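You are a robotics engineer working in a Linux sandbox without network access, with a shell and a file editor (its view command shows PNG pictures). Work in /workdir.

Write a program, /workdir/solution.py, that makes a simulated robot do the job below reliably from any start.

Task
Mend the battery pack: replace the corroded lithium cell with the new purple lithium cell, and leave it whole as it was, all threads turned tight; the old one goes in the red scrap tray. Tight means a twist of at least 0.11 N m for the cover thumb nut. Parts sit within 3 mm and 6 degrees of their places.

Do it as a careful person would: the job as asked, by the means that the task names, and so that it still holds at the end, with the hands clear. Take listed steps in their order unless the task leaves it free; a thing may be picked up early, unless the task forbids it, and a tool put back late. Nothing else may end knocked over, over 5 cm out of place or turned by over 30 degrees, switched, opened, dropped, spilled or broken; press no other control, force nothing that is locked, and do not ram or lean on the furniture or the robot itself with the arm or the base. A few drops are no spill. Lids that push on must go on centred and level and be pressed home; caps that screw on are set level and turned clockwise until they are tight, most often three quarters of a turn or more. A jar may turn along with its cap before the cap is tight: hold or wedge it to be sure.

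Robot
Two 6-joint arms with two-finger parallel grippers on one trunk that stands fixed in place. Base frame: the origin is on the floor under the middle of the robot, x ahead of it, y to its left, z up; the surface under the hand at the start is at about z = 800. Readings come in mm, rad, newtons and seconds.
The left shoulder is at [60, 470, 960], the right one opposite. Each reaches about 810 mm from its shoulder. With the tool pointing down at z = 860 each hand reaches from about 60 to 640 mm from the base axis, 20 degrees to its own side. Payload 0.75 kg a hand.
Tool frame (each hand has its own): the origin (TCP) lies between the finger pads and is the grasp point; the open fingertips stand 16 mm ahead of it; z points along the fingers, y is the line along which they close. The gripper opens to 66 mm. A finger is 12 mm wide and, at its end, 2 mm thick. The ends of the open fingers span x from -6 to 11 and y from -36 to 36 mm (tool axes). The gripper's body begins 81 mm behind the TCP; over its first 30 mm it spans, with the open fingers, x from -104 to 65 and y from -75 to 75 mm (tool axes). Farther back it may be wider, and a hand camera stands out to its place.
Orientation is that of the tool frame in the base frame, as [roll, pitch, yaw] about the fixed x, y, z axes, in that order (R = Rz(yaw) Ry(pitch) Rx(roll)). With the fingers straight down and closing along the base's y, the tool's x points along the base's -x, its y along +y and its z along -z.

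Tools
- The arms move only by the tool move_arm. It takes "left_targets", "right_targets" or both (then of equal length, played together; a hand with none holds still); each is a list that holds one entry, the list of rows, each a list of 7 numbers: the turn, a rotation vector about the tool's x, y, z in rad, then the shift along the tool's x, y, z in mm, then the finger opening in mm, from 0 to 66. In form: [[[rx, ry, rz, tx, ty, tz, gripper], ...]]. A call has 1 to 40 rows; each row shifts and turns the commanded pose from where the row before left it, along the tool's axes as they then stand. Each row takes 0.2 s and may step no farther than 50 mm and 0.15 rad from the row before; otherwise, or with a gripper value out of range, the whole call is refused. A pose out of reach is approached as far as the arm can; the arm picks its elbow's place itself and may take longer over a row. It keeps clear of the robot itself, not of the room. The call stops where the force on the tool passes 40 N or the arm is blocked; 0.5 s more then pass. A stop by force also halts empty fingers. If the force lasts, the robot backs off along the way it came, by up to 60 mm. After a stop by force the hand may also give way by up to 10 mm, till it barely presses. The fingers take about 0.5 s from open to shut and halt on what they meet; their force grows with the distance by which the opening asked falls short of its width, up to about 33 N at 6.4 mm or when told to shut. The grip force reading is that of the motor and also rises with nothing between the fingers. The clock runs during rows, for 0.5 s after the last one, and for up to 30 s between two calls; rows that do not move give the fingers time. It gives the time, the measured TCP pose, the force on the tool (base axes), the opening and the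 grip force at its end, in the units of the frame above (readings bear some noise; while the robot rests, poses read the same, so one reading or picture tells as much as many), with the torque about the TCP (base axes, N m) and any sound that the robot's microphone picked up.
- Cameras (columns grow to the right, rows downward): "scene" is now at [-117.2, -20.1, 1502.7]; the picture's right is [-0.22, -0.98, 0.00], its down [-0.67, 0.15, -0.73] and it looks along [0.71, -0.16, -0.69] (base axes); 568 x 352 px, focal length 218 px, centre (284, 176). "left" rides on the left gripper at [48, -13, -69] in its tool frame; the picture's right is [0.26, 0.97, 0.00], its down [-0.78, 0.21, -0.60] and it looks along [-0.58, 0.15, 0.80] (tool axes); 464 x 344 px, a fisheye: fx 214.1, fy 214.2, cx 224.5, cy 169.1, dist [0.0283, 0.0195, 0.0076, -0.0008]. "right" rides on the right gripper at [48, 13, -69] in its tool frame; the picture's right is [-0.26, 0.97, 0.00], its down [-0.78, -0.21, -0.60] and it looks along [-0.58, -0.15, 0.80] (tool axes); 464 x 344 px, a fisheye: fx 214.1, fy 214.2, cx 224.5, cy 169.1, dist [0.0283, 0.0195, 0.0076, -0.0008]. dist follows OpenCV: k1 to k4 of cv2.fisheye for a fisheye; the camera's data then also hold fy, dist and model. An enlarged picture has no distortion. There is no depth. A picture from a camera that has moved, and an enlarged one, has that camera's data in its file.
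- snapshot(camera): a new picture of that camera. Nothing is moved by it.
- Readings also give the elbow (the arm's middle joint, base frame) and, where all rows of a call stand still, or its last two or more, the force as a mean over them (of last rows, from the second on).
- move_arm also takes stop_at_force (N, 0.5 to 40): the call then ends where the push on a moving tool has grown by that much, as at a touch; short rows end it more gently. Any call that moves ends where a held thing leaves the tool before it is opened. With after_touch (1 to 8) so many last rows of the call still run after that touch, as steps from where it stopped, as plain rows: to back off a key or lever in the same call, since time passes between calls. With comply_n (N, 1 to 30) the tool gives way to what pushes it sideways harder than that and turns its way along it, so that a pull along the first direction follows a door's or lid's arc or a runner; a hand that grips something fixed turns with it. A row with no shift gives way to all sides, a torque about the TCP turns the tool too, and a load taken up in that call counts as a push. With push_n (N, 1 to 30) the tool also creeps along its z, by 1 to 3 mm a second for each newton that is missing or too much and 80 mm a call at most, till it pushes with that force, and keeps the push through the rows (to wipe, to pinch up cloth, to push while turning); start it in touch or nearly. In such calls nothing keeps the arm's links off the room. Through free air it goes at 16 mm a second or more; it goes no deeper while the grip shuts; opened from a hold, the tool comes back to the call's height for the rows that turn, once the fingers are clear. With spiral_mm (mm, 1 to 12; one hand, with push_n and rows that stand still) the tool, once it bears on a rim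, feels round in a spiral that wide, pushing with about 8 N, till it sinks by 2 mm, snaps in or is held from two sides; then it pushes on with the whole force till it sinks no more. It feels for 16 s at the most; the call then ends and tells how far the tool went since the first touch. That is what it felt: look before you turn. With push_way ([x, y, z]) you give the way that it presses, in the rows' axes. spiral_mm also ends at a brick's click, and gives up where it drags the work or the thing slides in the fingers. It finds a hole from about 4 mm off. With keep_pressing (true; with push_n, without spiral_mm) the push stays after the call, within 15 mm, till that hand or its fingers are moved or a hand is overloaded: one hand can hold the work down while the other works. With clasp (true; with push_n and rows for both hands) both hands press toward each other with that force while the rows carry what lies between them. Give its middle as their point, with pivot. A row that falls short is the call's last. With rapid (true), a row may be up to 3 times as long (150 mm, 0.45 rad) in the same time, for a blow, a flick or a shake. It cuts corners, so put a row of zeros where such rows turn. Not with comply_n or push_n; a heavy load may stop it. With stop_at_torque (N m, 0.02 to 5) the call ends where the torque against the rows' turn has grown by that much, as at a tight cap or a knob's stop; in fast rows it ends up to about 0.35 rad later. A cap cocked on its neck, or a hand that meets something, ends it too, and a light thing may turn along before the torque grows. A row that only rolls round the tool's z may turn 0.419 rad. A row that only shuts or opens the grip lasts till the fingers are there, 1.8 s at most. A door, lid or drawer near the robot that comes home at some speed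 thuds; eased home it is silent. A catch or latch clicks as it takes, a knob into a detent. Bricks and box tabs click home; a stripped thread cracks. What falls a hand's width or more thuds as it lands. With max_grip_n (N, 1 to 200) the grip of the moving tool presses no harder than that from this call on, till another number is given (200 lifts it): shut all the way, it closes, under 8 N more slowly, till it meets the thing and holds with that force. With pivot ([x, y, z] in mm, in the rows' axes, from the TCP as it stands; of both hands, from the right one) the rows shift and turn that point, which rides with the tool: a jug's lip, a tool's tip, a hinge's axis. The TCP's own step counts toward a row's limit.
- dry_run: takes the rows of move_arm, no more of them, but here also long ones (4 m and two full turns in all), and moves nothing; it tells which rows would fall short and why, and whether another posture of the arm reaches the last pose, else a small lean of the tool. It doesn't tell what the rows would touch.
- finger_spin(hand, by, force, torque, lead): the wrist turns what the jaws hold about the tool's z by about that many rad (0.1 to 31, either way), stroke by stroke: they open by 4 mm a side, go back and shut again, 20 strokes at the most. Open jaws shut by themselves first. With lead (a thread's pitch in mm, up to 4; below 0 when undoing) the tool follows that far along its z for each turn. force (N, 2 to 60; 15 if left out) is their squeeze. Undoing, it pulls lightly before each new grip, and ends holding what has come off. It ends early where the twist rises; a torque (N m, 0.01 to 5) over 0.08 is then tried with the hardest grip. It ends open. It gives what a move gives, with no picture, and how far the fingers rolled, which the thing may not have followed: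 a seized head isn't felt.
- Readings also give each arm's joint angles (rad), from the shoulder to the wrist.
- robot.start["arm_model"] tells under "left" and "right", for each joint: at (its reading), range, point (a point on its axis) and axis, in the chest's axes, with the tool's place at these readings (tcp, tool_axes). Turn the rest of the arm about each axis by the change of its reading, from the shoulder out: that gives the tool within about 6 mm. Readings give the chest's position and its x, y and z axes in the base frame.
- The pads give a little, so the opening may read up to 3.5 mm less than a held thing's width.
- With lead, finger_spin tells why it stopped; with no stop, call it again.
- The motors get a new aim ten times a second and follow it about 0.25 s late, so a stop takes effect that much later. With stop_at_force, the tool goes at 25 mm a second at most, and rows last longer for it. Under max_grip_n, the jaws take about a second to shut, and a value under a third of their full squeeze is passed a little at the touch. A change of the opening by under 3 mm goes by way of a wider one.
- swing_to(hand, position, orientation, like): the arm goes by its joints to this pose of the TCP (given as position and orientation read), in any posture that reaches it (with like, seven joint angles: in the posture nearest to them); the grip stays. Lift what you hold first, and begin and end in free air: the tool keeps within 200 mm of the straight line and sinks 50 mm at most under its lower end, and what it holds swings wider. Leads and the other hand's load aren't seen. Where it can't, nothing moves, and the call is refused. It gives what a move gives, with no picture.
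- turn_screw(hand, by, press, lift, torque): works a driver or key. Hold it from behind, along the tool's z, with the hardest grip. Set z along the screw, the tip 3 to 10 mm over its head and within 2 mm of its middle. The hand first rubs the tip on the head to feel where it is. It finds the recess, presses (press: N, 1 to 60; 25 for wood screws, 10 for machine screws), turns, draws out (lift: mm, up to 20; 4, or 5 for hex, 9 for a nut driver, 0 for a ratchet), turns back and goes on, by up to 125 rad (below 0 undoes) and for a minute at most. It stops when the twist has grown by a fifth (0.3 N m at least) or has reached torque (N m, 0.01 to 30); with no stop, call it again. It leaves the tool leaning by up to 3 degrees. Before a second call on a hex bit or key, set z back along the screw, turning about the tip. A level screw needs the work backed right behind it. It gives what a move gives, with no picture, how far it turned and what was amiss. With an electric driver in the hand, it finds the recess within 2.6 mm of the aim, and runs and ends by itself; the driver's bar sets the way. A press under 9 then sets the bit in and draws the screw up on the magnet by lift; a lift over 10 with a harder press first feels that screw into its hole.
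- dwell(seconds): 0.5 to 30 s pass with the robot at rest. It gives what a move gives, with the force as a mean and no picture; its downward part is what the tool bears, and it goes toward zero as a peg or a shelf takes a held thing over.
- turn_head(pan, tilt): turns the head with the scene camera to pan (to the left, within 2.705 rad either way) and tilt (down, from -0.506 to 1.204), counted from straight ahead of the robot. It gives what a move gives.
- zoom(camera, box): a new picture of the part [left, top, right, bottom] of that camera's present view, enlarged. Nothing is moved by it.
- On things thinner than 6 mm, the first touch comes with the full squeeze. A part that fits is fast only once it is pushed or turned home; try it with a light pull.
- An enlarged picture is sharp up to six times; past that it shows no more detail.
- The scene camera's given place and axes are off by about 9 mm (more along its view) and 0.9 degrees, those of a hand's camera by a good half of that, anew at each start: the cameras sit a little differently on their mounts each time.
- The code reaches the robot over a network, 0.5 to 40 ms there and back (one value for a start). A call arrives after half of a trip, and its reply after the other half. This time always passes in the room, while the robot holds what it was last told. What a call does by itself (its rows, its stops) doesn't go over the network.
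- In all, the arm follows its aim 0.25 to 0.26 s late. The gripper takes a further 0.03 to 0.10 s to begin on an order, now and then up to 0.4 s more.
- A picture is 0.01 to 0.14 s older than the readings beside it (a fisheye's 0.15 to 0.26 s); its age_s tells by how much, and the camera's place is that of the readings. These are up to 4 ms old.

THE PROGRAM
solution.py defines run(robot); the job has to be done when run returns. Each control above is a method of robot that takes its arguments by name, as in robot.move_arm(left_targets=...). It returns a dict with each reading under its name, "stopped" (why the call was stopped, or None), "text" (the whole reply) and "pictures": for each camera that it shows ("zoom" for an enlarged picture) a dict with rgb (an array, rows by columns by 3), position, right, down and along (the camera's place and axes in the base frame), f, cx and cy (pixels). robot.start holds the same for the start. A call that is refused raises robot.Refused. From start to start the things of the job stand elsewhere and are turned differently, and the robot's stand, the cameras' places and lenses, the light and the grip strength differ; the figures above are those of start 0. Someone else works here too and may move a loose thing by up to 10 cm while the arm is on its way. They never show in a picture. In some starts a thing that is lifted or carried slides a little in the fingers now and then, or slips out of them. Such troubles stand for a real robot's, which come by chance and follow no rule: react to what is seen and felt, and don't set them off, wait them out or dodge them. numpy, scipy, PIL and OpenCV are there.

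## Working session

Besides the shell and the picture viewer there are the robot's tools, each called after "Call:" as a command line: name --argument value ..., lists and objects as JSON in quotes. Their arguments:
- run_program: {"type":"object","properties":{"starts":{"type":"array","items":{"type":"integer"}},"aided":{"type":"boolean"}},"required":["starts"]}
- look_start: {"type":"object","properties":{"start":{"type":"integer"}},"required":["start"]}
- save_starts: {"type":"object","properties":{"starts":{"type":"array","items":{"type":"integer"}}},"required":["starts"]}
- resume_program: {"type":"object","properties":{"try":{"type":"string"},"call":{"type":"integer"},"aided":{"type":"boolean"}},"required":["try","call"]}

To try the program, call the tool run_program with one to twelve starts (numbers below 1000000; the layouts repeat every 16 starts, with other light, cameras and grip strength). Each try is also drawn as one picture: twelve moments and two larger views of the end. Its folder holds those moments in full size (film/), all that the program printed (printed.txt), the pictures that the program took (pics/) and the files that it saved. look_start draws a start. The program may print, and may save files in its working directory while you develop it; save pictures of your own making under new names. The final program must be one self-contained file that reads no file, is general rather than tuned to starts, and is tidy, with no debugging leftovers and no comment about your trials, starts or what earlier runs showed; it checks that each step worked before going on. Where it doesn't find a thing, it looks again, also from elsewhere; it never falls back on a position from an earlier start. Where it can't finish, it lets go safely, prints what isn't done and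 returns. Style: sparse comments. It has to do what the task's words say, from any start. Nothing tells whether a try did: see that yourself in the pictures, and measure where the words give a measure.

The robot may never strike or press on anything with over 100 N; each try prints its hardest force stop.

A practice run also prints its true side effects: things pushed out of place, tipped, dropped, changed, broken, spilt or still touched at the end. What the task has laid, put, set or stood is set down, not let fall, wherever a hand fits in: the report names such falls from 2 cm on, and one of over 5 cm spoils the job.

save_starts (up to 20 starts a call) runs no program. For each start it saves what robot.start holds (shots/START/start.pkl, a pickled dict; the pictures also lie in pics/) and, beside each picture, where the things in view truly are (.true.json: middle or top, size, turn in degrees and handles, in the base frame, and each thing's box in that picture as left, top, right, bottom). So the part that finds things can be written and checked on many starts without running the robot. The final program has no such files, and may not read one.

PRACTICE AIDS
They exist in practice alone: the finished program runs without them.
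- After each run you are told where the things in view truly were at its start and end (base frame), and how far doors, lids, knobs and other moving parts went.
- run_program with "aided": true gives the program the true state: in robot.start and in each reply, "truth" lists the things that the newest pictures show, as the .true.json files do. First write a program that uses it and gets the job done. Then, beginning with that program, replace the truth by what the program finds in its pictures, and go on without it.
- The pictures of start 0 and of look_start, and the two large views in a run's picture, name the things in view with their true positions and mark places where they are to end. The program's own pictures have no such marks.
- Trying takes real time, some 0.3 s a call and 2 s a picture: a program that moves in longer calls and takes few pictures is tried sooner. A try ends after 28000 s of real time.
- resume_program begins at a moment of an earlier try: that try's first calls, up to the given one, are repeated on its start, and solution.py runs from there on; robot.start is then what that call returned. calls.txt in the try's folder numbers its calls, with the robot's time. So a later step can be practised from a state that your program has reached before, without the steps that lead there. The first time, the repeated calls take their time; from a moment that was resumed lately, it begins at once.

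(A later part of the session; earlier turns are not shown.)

Call:
run_program --starts '[61,62,63,64,65,66,68,69]'

```text
start 61: the program ran to its end; ended at 1125 s after 1020 calls; force stops 0; side effects: none; picture: runs/044_start61/film.png
truly, at the start (base frame, mm): battery case middle [447.0, 149.0, 849.0], turned -45.0 degrees; purple lithium cell middle [497.0, -59.0, 832.0], turned 101.0 degrees; orange battery cover middle [447.0, 149.0, 865.0], turned -45.0 degrees; cover thumb nut middle [414.0, 183.0, 894.0], turned -45.0 degrees; red scrap tray top [383.0, -60.0, 804.0], turned 120.0 degrees; red scrap tray middle [383.0, -60.0, 812.0], turned 120.0 degrees; parts scale tare button middle [574.0, 75.0, 819.0], slid to -0.0 (shut 0.0, open 2.0); steel parts dish middle [620.0, -100.0, 821.0], turned -90.0 degrees; purple spare board middle [545.0, 295.0, 804.0], turned -113.0 degrees; silver rechargeable cell middle [590.0, 330.0, 807.0], turned 169.0 degrees; parts scale middle [660.0, 130.0, 809.0], turned -90.0 degrees; pliers middle [631.0, 228.0, 807.0], turned 2.0 degrees; blue rechargeable cell middle [620.0, 330.0, 807.0], turned 174.0 degrees; green rechargeable cell middle [650.0, 330.0, 807.0], turned 180.0 degrees
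truly, at the end (base frame, mm): battery case middle [432.0, 159.0, 849.0], turned -48.0 degrees; purple lithium cell middle [432.0, 159.0, 838.0], turned 140.0 degrees; orange battery cover middle [432.0, 158.0, 865.0], turned -48.0 degrees; cover thumb nut middle [400.0, 194.0, 894.0], turned 114.0 degrees; cover thumb nut middle [464.0, 124.0, 894.0], turned 110.0 degrees; corroded lithium cell middle [380.0, -65.0, 836.0], turned -66.0 degrees; red scrap tray top [383.0, -60.0, 804.0], turned 121.0 degrees; purple spare board middle [545.0, 295.0, 804.0], turned -113.0 degrees; wing nut middle [558.0, 535.0, 807.0], turned -50.0 degrees; silver rechargeable cell middle [590.0, 330.0, 807.0], turned 169.0 degrees; large washer middle [553.0, 575.0, 801.0], turned -10.0 degrees; circuit board with a cold joint middle [600.0, 470.0, 806.0], turned -84.0 degrees; red scrap tray middle [383.0, -60.0, 812.0], turned 121.0 degrees; blue rechargeable cell middle [620.0, 330.0, 807.0], turned 174.0 degrees
truly, parts that move: parts scale tare button slides from 0 (shut) to 2 (open) mm: -0 at the start, -0 to -0 on the way, -0 at the end; charger spring contact slides from 0 (shut) to 4 (open) mm: -0 at the start, -0 to -0 on the way, -0 at the end; top drawer unit drawer slides from 0 (shut) to 455 (open) mm: 0 at the start, 0 to 0 on the way, 0 at the end
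done

start 62: the program ran to its end; ended at 1314 s after 1173 calls; force stops 0; side effects: none; picture: runs/044_start62/film.png
truly, at the start (base frame, mm): battery case middle [429.0, -8.0, 849.0], turned -88.0 degrees; purple lithium cell middle [344.0, -122.0, 832.0], turned 130.0 degrees; orange battery cover middle [429.0, -8.0, 865.0], turned -88.0 degrees; cover thumb nut middle [427.0, 39.0, 894.0], turned -88.0 degrees; cover thumb nut middle [431.0, -55.0, 894.0], turned -88.0 degrees; red scrap tray top [433.0, -183.0, 804.0], turned 15.0 degrees; red scrap tray middle [433.0, -183.0, 812.0], turned 15.0 degrees; purple spare board middle [545.0, 245.0, 804.0], turned -113.0 degrees; steel parts dish middle [620.0, -150.0, 821.0], turned -90.0 degrees; pliers middle [631.0, 179.0, 807.0], turned 2.0 degrees; silver rechargeable cell middle [590.0, 280.0, 807.0], turned 169.0 degrees; blue rechargeable cell middle [620.0, 280.0, 807.0], turned 174.0 degrees; parts scale middle [660.0, 80.0, 809.0], turned -90.0 degrees; green rechargeable cell middle [650.0, 280.0, 807.0], turned -180.0 degrees
truly, at the end (base frame, mm): battery case middle [429.0, -5.0, 849.0], turned -88.0 degrees; orange battery cover middle [430.0, -5.0, 865.0], turned -88.0 degrees; cover thumb nut middle [428.0, 42.0, 894.0], turned 39.0 degrees; cover thumb nut middle [430.0, -52.0, 894.0], turned 160.0 degrees; corroded lithium cell middle [433.0, -182.0, 836.0], turned -93.0 degrees; red scrap tray top [434.0, -182.0, 804.0], turned 15.0 degrees; red scrap tray middle [434.0, -182.0, 812.0], turned 15.0 degrees; wing nut middle [558.0, 485.0, 807.0], turned -50.0 degrees; large nut middle [538.0, 560.0, 803.0], turned -90.0 degrees; large washer middle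 [553.0, 525.0, 801.0], turned -10.0 degrees; purple spare board middle [545.0, 245.0, 804.0], turned -113.0 degrees
truly, parts that move: parts scale tare button slides from 0 (shut) to 2 (open) mm: -0 at the start, -0 to -0 on the way, -0 at the end; charger spring contact slides from 0 (shut) to 4 (open) mm: -0 at the start, -0 to -0 on the way, -0 at the end; top drawer unit drawer slides from 0 (shut) to 455 (open) mm: 0 at the start, 0 to 0 on the way, 0 at the end
done

start 63: the program ran to its end; ended at 1336 s after 1183 calls; force stops 0; side effects: none; picture: runs/044_start63/film.png
truly, at the start (base frame, mm): battery case middle [362.0, -10.0, 849.0], turned -35.0 degrees; purple lithium cell middle [455.0, -117.0, 832.0], turned -90.0 degrees; orange battery cover middle [362.0, -10.0, 865.0], turned -35.0 degrees; cover thumb nut middle [324.0, 17.0, 894.0], turned -35.0 degrees; cover thumb nut middle [400.0, -37.0, 894.0], turned -35.0 degrees; red scrap tray top [365.0, -145.0, 804.0], turned 58.0 degrees; red scrap tray middle [365.0, -145.0, 812.0], turned 58.0 degrees; steel parts dish middle [570.0, -150.0, 821.0], turned -90.0 degrees; parts scale tare button middle [524.0, 25.0, 819.0], slid to -0.0 (shut 0.0, open 2.0); purple spare board middle [495.0, 245.0, 804.0], turned -113.0 degrees; pliers middle [581.0, 179.0, 807.0], turned 2.0 degrees; parts scale middle [610.0, 80.0, 809.0], turned -90.0 degrees; silver rechargeable cell middle [540.0, 280.0, 807.0], turned 169.0 degrees; sponge middle [740.0, -190.0, 816.0]
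truly, at the end (base frame, mm): battery case middle [359.0, -10.0, 849.0], turned -35.0 degrees; orange battery cover middle [359.0, -11.0, 865.0], turned -35.0 degrees; cover thumb nut middle [321.0, 17.0, 894.0], turned 132.0 degrees; cover thumb nut middle [398.0, -37.0, 894.0], turned -88.0 degrees; corroded lithium cell middle [363.0, -148.0, 836.0], turned -71.0 degrees; red scrap tray top [365.0, -145.0, 804.0], turned 58.0 degrees; red scrap tray middle [365.0, -145.0, 812.0], turned 58.0 degrees; wing nut middle [508.0, 485.0, 807.0], turned -50.0 degrees; large washer middle [503.0, 525.0, 801.0], turned -10.0 degrees; large nut middle [488.0, 560.0, 803.0], turned -90.0 degrees; purple spare board middle [495.0, 245.0, 804.0], turned -113.0 degrees; circuit board with a cold joint middle [550.0, 420.0, 806.0], turned -84.0 degrees; silver rechargeable cell middle [540.0, 280.0, 807.0], turned 169.0 degrees; brass wool tip cleaner middle [560.0, 535.0, 814.0], turned -90.0 degrees; blue rechargeable cell middle [570.0, 280.0, 807.0], turned 174.0 degrees
truly, parts that move: parts scale tare button slides from 0 (shut) to 2 (open) mm: -0 at the start, -0 to -0 on the way, -0 at the end; top drawer unit drawer slides from 0 (shut) to 455 (open) mm: 0 at the start, 0 to 0 on the way, 0 at the end
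done

start 64: the program ran to its end; ended at 1204 s after 1093 calls; force stops 0; side effects: none; picture: runs/044_start64/film.png
truly, at the start (base frame, mm): battery case middle [356.0, 79.0, 849.0], turned -86.0 degrees; purple lithium cell middle [330.0, -83.0, 832.0], turned 130.0 degrees; orange battery cover middle [356.0, 79.0, 865.0], turned -86.0 degrees; cover thumb nut middle [353.0, 125.0, 894.0], turned -86.0 degrees; cover thumb nut middle [360.0, 32.0, 894.0], turned -86.0 degrees; red scrap tray top [421.0, -153.0, 804.0], turned -9.0 degrees; red scrap tray middle [421.0, -153.0, 812.0], turned -9.0 degrees; parts scale tare button middle [524.0, 75.0, 819.0], slid to -0.0 (shut 0.0, open 2.0); purple spare board middle [495.0, 295.0, 804.0], turned -113.0 degrees; pliers middle [581.0, 229.0, 807.0], turned 2.0 degrees; silver rechargeable cell middle [540.0, 330.0, 807.0], turned 169.0 degrees; parts scale middle [610.0, 130.0, 809.0], turned -90.0 degrees; blue rechargeable cell middle [570.0, 330.0, 807.0], turned 174.0 degrees; steel parts dish middle [570.0, -100.0, 821.0], turned -90.0 degrees; green rechargeable cell middle [600.0, 330.0, 807.0], turned 180.0 degrees; flux pen middle [604.0, 387.0, 807.0], turned -97.0 degrees
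truly, at the end (base frame, mm): battery case middle [356.0, 96.0, 849.0], turned -72.0 degrees; purple lithium cell middle [356.0, 96.0, 838.0], turned 133.0 degrees; orange battery cover middle [356.0, 95.0, 865.0], turned -72.0 degrees; cover thumb nut middle [342.0, 141.0, 894.0], turned 24.0 degrees; cover thumb nut middle [371.0, 52.0, 894.0], turned 99.0 degrees; corroded lithium cell middle [421.0, -152.0, 836.0], turned -97.0 degrees; red scrap tray top [421.0, -153.0, 804.0], turned -9.0 degrees; purple spare board middle [495.0, 295.0, 804.0], turned -113.0 degrees; wing nut middle [508.0, 535.0, 807.0], turned -50.0 degrees; silver rechargeable cell middle [540.0, 330.0, 807.0], turned 169.0 degrees; circuit board with a cold joint middle [550.0, 470.0, 806.0], turned -84.0 degrees; red scrap tray middle [421.0, -153.0, 812.0], turned -9.0 degrees; blue rechargeable cell middle [570.0, 330.0, 807.0], turned 174.0 degrees; green rechargeable cell middle [600.0, 330.0, 807.0], turned 180.0 degrees; brass wool tip cleaner middle [560.0, 585.0, 814.0], turned -90.0 degrees; flux pen middle [604.0, 387.0, 807.0], turned -97.0 degrees
truly, parts that move: parts scale tare button slides from 0 (shut) to 2 (open) mm: -0 at the start, -0 to -0 on the way, -0 at the end; top drawer unit drawer slides from 0 (shut) to 455 (open) mm: 0 at the start, 0 to 0 on the way, 0 at the end
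done

start 65: the program ran to its end; ended at 1294 s after 1166 calls; force stops 0; side effects: none; picture: runs/044_start65/film.png
truly, at the start (base frame, mm): battery case middle [414.0, 64.0, 849.0], turned -45.0 degrees; purple lithium cell middle [510.0, -42.0, 832.0], turned 21.0 degrees; orange battery cover middle [414.0, 64.0, 865.0], turned -45.0 degrees; cover thumb nut middle [381.0, 98.0, 894.0], turned -45.0 degrees; cover thumb nut middle [447.0, 31.0, 894.0], turned -45.0 degrees; red scrap tray top [410.0, -65.0, 804.0], turned -90.0 degrees; red scrap tray middle [410.0, -65.0, 812.0], turned -90.0 degrees; parts scale tare button middle [624.0, 175.0, 819.0], slid to -0.0 (shut 0.0, open 2.0); purple spare board middle [595.0, 395.0, 804.0], turned -113.0 degrees; pliers middle [681.0, 329.0, 807.0], turned 2.0 degrees; parts scale middle [710.0, 230.0, 809.0], turned -90.0 degrees; silver rechargeable cell middle [640.0, 430.0, 807.0], turned 169.0 degrees; steel parts dish middle [670.0, 0.0, 821.0], turned -90.0 degrees; blue rechargeable cell middle [670.0, 430.0, 807.0], turned 174.0 degrees
truly, at the end (base frame, mm): battery case middle [415.0, 65.0, 849.0], turned -46.0 degrees; orange battery cover middle [415.0, 65.0, 865.0], turned -46.0 degrees; cover thumb nut middle [382.0, 98.0, 894.0], turned 90.0 degrees; cover thumb nut middle [447.0, 31.0, 894.0], turned -99.0 degrees; corroded lithium cell middle [409.0, -65.0, 836.0], turned -27.0 degrees; red scrap tray top [411.0, -66.0, 804.0], turned -90.0 degrees; purple spare board middle [595.0, 395.0, 804.0], turned -113.0 degrees
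truly, parts that move: parts scale tare button slides from 0 (shut) to 2 (open) mm: -0 at the start, -0 to -0 on the way, -0 at the end; top drawer unit drawer slides from 0 (shut) to 455 (open) mm: 0 at the start, 0 to 0 on the way, 0 at the end; charger spring contact slides from 0 (shut) to 4 (open) mm: -0 at the start, -0 to -0 on the way, -0 at the end; fume fan switch turns from -10 (shut) to 10 (open) degrees: -10 at the start, -10 to -10 on the way, -10 at the end
done

start 66: the program ran to its end; ended at 1178 s after 1062 calls; force stops 0; side effects: none; picture: runs/044_start66/film.png
truly, at the start (base frame, mm): battery case middle [417.0, 147.0, 849.0], turned -126.0 degrees; purple lithium cell middle [450.0, 44.0, 832.0], turned -66.0 degrees; orange battery cover middle [417.0, 147.0, 865.0], turned -126.0 degrees; cover thumb nut middle [445.0, 185.0, 894.0], turned -126.0 degrees; cover thumb nut middle [390.0, 109.0, 894.0], turned -126.0 degrees; red scrap tray top [410.0, -65.0, 804.0], turned -90.0 degrees; red scrap tray middle [410.0, -65.0, 812.0], turned -90.0 degrees; steel parts dish middle [670.0, 0.0, 821.0], turned -90.0 degrees
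truly, at the end (base frame, mm): battery case middle [404.0, 157.0, 849.0], turned -136.0 degrees; orange battery cover middle [405.0, 157.0, 865.0], turned -136.0 degrees; cover thumb nut middle [437.0, 190.0, 894.0], turned -117.0 degrees; cover thumb nut middle [370.0, 124.0, 894.0], turned 164.0 degrees; corroded lithium cell middle [408.0, -65.0, 836.0], turned -86.0 degrees; red scrap tray top [411.0, -67.0, 804.0], turned -90.0 degrees; purple spare board middle [595.0, 395.0, 804.0], turned -113.0 degrees
truly, parts that move: parts scale tare button slides from 0 (shut) to 2 (open) mm: -0 at the start, -0 to -0 on the way, -0 at the end; top drawer unit drawer slides from 0 (shut) to 455 (open) mm: 0 at the start, 0 to 0 on the way, 0 at the end
done

start 68: the program ran to its end; ended at 1318 s after 1169 calls; force stops 0; side effects: none; picture: runs/044_start68/film.png
truly, at the start (base frame, mm): battery case middle [419.0, -77.0, 849.0], turned -99.0 degrees; purple lithium cell middle [388.0, -175.0, 832.0], turned -150.0 degrees; orange battery cover middle [419.0, -77.0, 865.0], turned -99.0 degrees; cover thumb nut middle [426.0, -31.0, 894.0], turned -99.0 degrees; cover thumb nut middle [412.0, -124.0, 894.0], turned -99.0 degrees; red scrap tray top [310.0, -165.0, 804.0], turned -90.0 degrees; parts scale tare button middle [524.0, 75.0, 819.0], slid to -0.0 (shut 0.0, open 2.0); red scrap tray middle [310.0, -165.0, 812.0], turned -90.0 degrees; steel parts dish middle [570.0, -100.0, 821.0], turned -90.0 degrees; parts scale middle [610.0, 130.0, 809.0], turned -90.0 degrees; pliers middle [581.0, 229.0, 807.0], turned 2.0 degrees; purple spare board middle [495.0, 295.0, 804.0], turned -113.0 degrees; silver rechargeable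 cell middle [540.0, 330.0, 807.0], turned 169.0 degrees; blue rechargeable cell middle [570.0, 330.0, 807.0], turned 174.0 degrees; green rechargeable cell middle [600.0, 330.0, 807.0], turned 180.0 degrees
truly, at the end (base frame, mm): battery case middle [419.0, -77.0, 849.0], turned -98.0 degrees; purple lithium cell middle [419.0, -77.0, 838.0], turned -157.0 degrees; orange battery cover middle [419.0, -78.0, 865.0], turned -98.0 degrees; cover thumb nut middle [425.0, -31.0, 894.0], turned 21.0 degrees; cover thumb nut middle [412.0, -124.0, 894.0], turned -115.0 degrees; corroded lithium cell middle [311.0, -162.0, 836.0], turned -93.0 degrees; red scrap tray top [310.0, -165.0, 804.0], turned -90.0 degrees; red scrap tray middle [310.0, -165.0, 812.0], turned -90.0 degrees; purple spare board middle [495.0, 295.0, 804.0], turned -113.0 degrees; wing nut middle [508.0, 535.0, 807.0], turned -50.0 degrees; silver rechargeable cell middle [540.0, 330.0, 807.0], turned 169.0 degrees; circuit board with a cold joint middle [550.0, 470.0, 806.0], turned -84.0 degrees; large washer middle [503.0, 575.0, 801.0], turned -10.0 degrees; blue rechargeable cell middle [570.0, 330.0, 807.0], turned 174.0 degrees
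truly, parts that move: parts scale tare button slides from 0 (shut) to 2 (open) mm: -0 at the start, -0 to -0 on the way, -0 at the end
putting back the cover: the cover does not go home
done

start 69: the program ran to its end; ended at 1115 s after 902 calls; force stops 0; side effects: none; picture: runs/044_start69/film.png
truly, at the start (base frame, mm): battery case middle [410.0, 46.0, 849.0], turned -123.0 degrees; purple lithium cell middle [432.0, -180.0, 832.0], turned -22.0 degrees; orange battery cover middle [410.0, 46.0, 865.0], turned -123.0 degrees; cover thumb nut middle [435.0, 85.0, 894.0], turned -123.0 degrees; cover thumb nut middle [384.0, 6.0, 894.0], turned -123.0 degrees; red scrap tray top [320.0, -90.0, 804.0], turned 86.0 degrees; red scrap tray middle [320.0, -90.0, 812.0], turned 86.0 degrees; purple spare board middle [495.0, 295.0, 804.0], turned -113.0 degrees; steel parts dish middle [570.0, -100.0, 821.0], turned -90.0 degrees; pliers middle [581.0, 229.0, 807.0], turned 2.0 degrees; parts scale middle [610.0, 130.0, 809.0], turned -90.0 degrees; silver rechargeable cell middle [540.0, 330.0, 807.0], turned 169.0 degrees
truly, at the end (base frame, mm): battery case middle [358.0, 78.0, 849.0], turned -124.0 degrees; purple lithium cell middle [371.0, 98.0, 838.0], turned -124.0 degrees; purple lithium cell middle [432.0, -180.0, 832.0], turned -22.0 degrees; purple lithium cell middle [344.0, 59.0, 838.0], turned -124.0 degrees; blue contact board middle [357.0, 80.0, 883.0], turned -125.0 degrees; orange battery cover middle [435.0, 202.0, 823.0], turned -62.0 degrees; cover thumb nut middle [279.0, 175.0, 805.0], turned 113.0 degrees; cover thumb nut middle [340.0, 229.0, 805.0], turned 112.0 degrees; corroded lithium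 cell middle [358.0, 78.0, 838.0], turned -124.0 degrees; red scrap tray top [320.0, -90.0, 804.0], turned 86.0 degrees; purple spare board middle [495.0, 295.0, 804.0], turned -113.0 degrees; wing nut middle [508.0, 535.0, 807.0], turned -50.0 degrees; silver rechargeable cell middle [540.0, 330.0, 807.0], turned 169.0 degrees; circuit board with a cold joint middle [550.0, 470.0, 806.0], turned -84.0 degrees; red scrap tray middle [320.0, -90.0, 812.0], turned 86.0 degrees; blue rechargeable cell middle [570.0, 330.0, 807.0], turned 174.0 degrees
truly, parts that move: parts scale tare button slides from 0 (shut) to 2 (open) mm: -0 at the start, -0 to -0 on the way, -0 at the end; charger spring contact slides from 0 (shut) to 4 (open) mm: -0 at the start, -0 to -0 on the way, -0 at the end
taking off the cover: the cover left the fingers
taking off the contact board: the pack was not found
taking off the contact board: the pack was not found
taking off the contact board: the pack was not found
taking off the contact board: the pack was not found
taking off the contact board: the pack was not found
taking off the contact board: the pack was not found
not done: taking off the contact board, putting the corroded cell in the scrap tray, putting in the new cell, putting back the contact board, putting back the cover, tightening thumb nut 1, tightening thumb nut 2, trying thumb nut 1 again, putting the pack back in its place
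```

```bash
cd /workdir && ls && wc -l src/* && python3 sum.py 044 | head -80
```

```text
__pycache__
ba0.py
base.py
build.sh
d1.py
d2.py
d3.py
d4.py
dev.py
devlib.py
ed.py
final.py
fit0.pkl
fit0.py
fit12.pkl
fit14.pkl
fit4.pkl
geo.py
geo2.py
gfit.py
mm.py
mont.py
off.py
old
old_vision.py
pecks.py
pics
runs
shots
solution.py
src
start0
sum.py
t.py
t1.py
t2.py
t3.py
tab.py
tab2.py
x0.pkl
x1.pkl
x_drop.py
  135 src/a_core.py
  217 src/b_vision.py
  156 src/c_shapes.py
  291 src/d_arm.py
   56 src/e_bench.py
  438 src/f_shop.py
  517 src/g_job.py
 1810 total
== 044_start61
    z4.3 tight 3.8:0.06 3.4:0.17 3.3:0.17 | z3.0 tight 3.0:0.06 2.7:0.15 2.6:0.15 | z1.3 tight -0.2:0.05 -0.3:0.05 -0.6:0.20
== 044_start62
 422.5 #355 regard the cover share 1.00 [ 0.68 -0.   -5.55] [-0.14  0.72  0.2 ] grip [ 1.85 -0.   43.1 ]
 842.3 #728    peck miss [ 0.25  0.15 -0.14] depth 4.3 drift [ 0.19 -0.68]
1048.7 #925    peck miss [0.24 0.09 0.22] depth 4.3 drift [-0.3  -0.61]
    z0.6 slid 3.3:0.10 3.2:0.17 3.1:-0.01 | z2.4 tight p9 2.8:0.11 2.7:0.20 | z4.2 tight 4.0:0.06 3.7:0.13 3.6:0.16 | z1.9 tight -0.4:0.06 -0.5:0.17 -0.5:0.23
== 044_start63
 242.6 #210 regard thumb nut 1 share 0.56 [0.41 0.24 0.77] [-0.34  2.16  0.08] grip [-0.41  0.24 17.23]
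 800.5 #671 regard the cover share 1.00 [ 0.96  0.13 -9.27] [0.24 0.32 0.21] grip [ 0.45  0.13 45.88]
    z0.9 slid 3.2:0.15 3.1:0.11 3.1:0.09 | z2.0 tight 2.7:0.03 2.4:0.17 2.3:0.17 | z2.9 tight 2.9:0.08 2.8:0.17 2.7:0.18 | z4.9 tight -0.1:-0.07 -0.2:0.15 -0.3:0.22
== 044_start64
 613.4 #534    peck miss [ 0.2   0.02 -0.45] depth 0.5 drift [0.41 0.28]
    z0.0 slid 3.8:0.08 3.8:0.11 3.7:0.06 | z3.2 tight p9 3.3:0.13 3.3:0.15 | z5.2 tight 3.4:0.09 3.4:0.14 3.3:0.15 | z1.1 slid -0.2:-0.00 -0.3:-0.06 -0.6:0.24 | z2.5 tight p9 -1.0:0.04 -1.3:0.26
== 044_start65
    z1.7 tight 3.3:0.12 3.2:0.11 3.2:0.18 | z-0.0 slid 2.8:0.09 2.7:0.10 2.6:0.03 | z4.8 tight p9 2.3:0.21 | z0.8 slid -0.4:-0.03 -0.5:-0.05 -0.8:0.03 | z5.1 tight p9 -1.1:0.25
== 044_start66
    z1.1 slid 3.1:0.13 3.0:0.14 2.9:0.06 | z1.9 tight 2.5:-0.02 2.2:0.17 2.1:0.20 | z3.4 tight p11 3.0:0.18 2.9:0.17 | z5.1 tight p11 -0.1:0.21
== 044_start68
 533.5 #457 confirm the corroded cell 1.00 [-1.17 -0.89  2.55]
 758.8 #659 TROUBLE putting back the cover the cover does not go home
 766.7 #663 regard the cover share 1.00 [ 0.24 -0.05 -3.93] [-0.09 -0.36  0.19] grip [ 2.53 -0.   40.45]
    z3.8 tight 3.5:0.06 3.1:0.15 3.1:0.17 | z1.7 tight 2.6:0.10 2.5:0.14 2.4:0.15 | z4.6 tight p11 -0.1:0.17 -0.2:0.20
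== 044_start69
  58.0 #54 grasp the pack miss [-0.57  0.44 -1.71] q [ 0.89  0.81  0.93 -0.    1.4  -1.27] lean 0.00
 233.2 #209 regard thumb nut 1 share 0.53 [ 0.94  0.3  -3.21] [-0.3   1.09  0.02] grip [-0.94  0.3  21.21]
 413.1 #357       NOTE move_arm stopped in row 13 (left hand): the held thing left the tool; the commanded pose is now the measured one ['stopped in row 13 (left hand): t
 413.1 #357 TROUBLE taking off the cover the cover left the fingers
 424.5 #368 sight left the cover [377.4 213.7 800.1] yaw 129.8 share [0.01 0.01 0.01 0.01 0.01] moved [ 18.19 -16.23   0.1 ]
 431.4 #376    seek the cover 0.82 1.00 [437.6 204.2 800.2] yaw 117.6
 431.4 #376    seek the cover 0.81 1.00 [437.3 204.1 799.2] yaw 117.6
 452.7 #393 sight left the pack [357.   79.9 804.6] yaw 55.4 share [0.34 0.34 0.08 0.31 0.29 0.31 0.23] moved [-1.04 -0.4   4.63]
 460.7 #401    seek the pack 0.61 0.00 [530.   76.3 800. ] yaw 0.4
 460.7 #401    seek the pack 0.57 0.61 [331.5  41.2 805.3] yaw 54.5
 460.7 #401 PACK MOVED BY SOMEONE
 472.3 #408 sight left the pack [356.9  82.1 812.8] yaw 56.9 share [0.2  0.29 0.21 0.28 0.29 0.41 0.3 ] moved [25.38 40.98  7.59]
 472.3 #408 PACK MOVED BY SOMEONE
    
cal fingers                  n  16 [0.67 0.68 0.72 0.82]
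cal thing                    n  16 [0.83 0.84 0.94 1.  ]
calibrated                   n  16 [0.76 0.78 0.84 0.88]
check pack                   n  23 [0.65 0.68 1.   1.  ]
confirm the contact board    n   7 [0.99 1.   1.   1.  ]
confirm the corroded cell    n   7 [1. 1. 1. 1.]
confirm the cover            n   8 [1. 1. 1. 1.]
confirm the new cell         n  14 [0.89 0.92 0.96 0.98]
confirm the pack             n  31 [0.98 0.99 1.   1.  ]
confirm thumb nut            n  14 [0.85 0.86 0.94 1.  ]
grasp miss                   n  81 [0.14 0.34 0.64 1.86]
in hand                      n  28 [0.79 0.89 0.92 1.  ]
nut height                   n  14 [3.6  3.63 4.05 4.5 ]
peck depth                   n  37 [0.5 4.5 6.9 7.7]
proud                        n  22 [-1.5 -0.7  0.   3.1]
put height                   n  61 [-2.3 -1.2 -0.2  1.9]
regard the contact board     n  14 [0.97 0.98 1.   1.  ]
regard the corroded cell     n  14 [1. 1. 1. 1.]
regard the cover             n  16 [0.92 0.96 1.   1.  ]
regard the new cell          n  15 [0.87 0.89 0.97 1.  ]
regard the pack              n   9 [0.73 0.75 1.   1.  ]
regard thumb nut             n  16 [0.53 0.6  0.78 0.85]
risen                        n  16 [-0.2 -0.1  0.3  1.1]
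sight the contact board      n   7 [1. 1. 1. 1.]
sight the corroded cell      n  14 [1. 1. 1. 1.]
sight the cover              n  10 [0.01 0.75 0.94 1.  ]
sight the new cell           n  14 [0.88 0.92 0.95 0.98]
sight the pack               n 149 [0.05 0.17 0.85 1.  ]
sight the scrap tray         n   7 [0.82 0.83 0.91 1.  ]
sight thumb nut              n  14 [1. 1. 1. 1.]
stud                         n  14 [0.68 0.89 1.   1.  ]
watch share                  n 271 [0.91 0.99 1.   1.  ]
```

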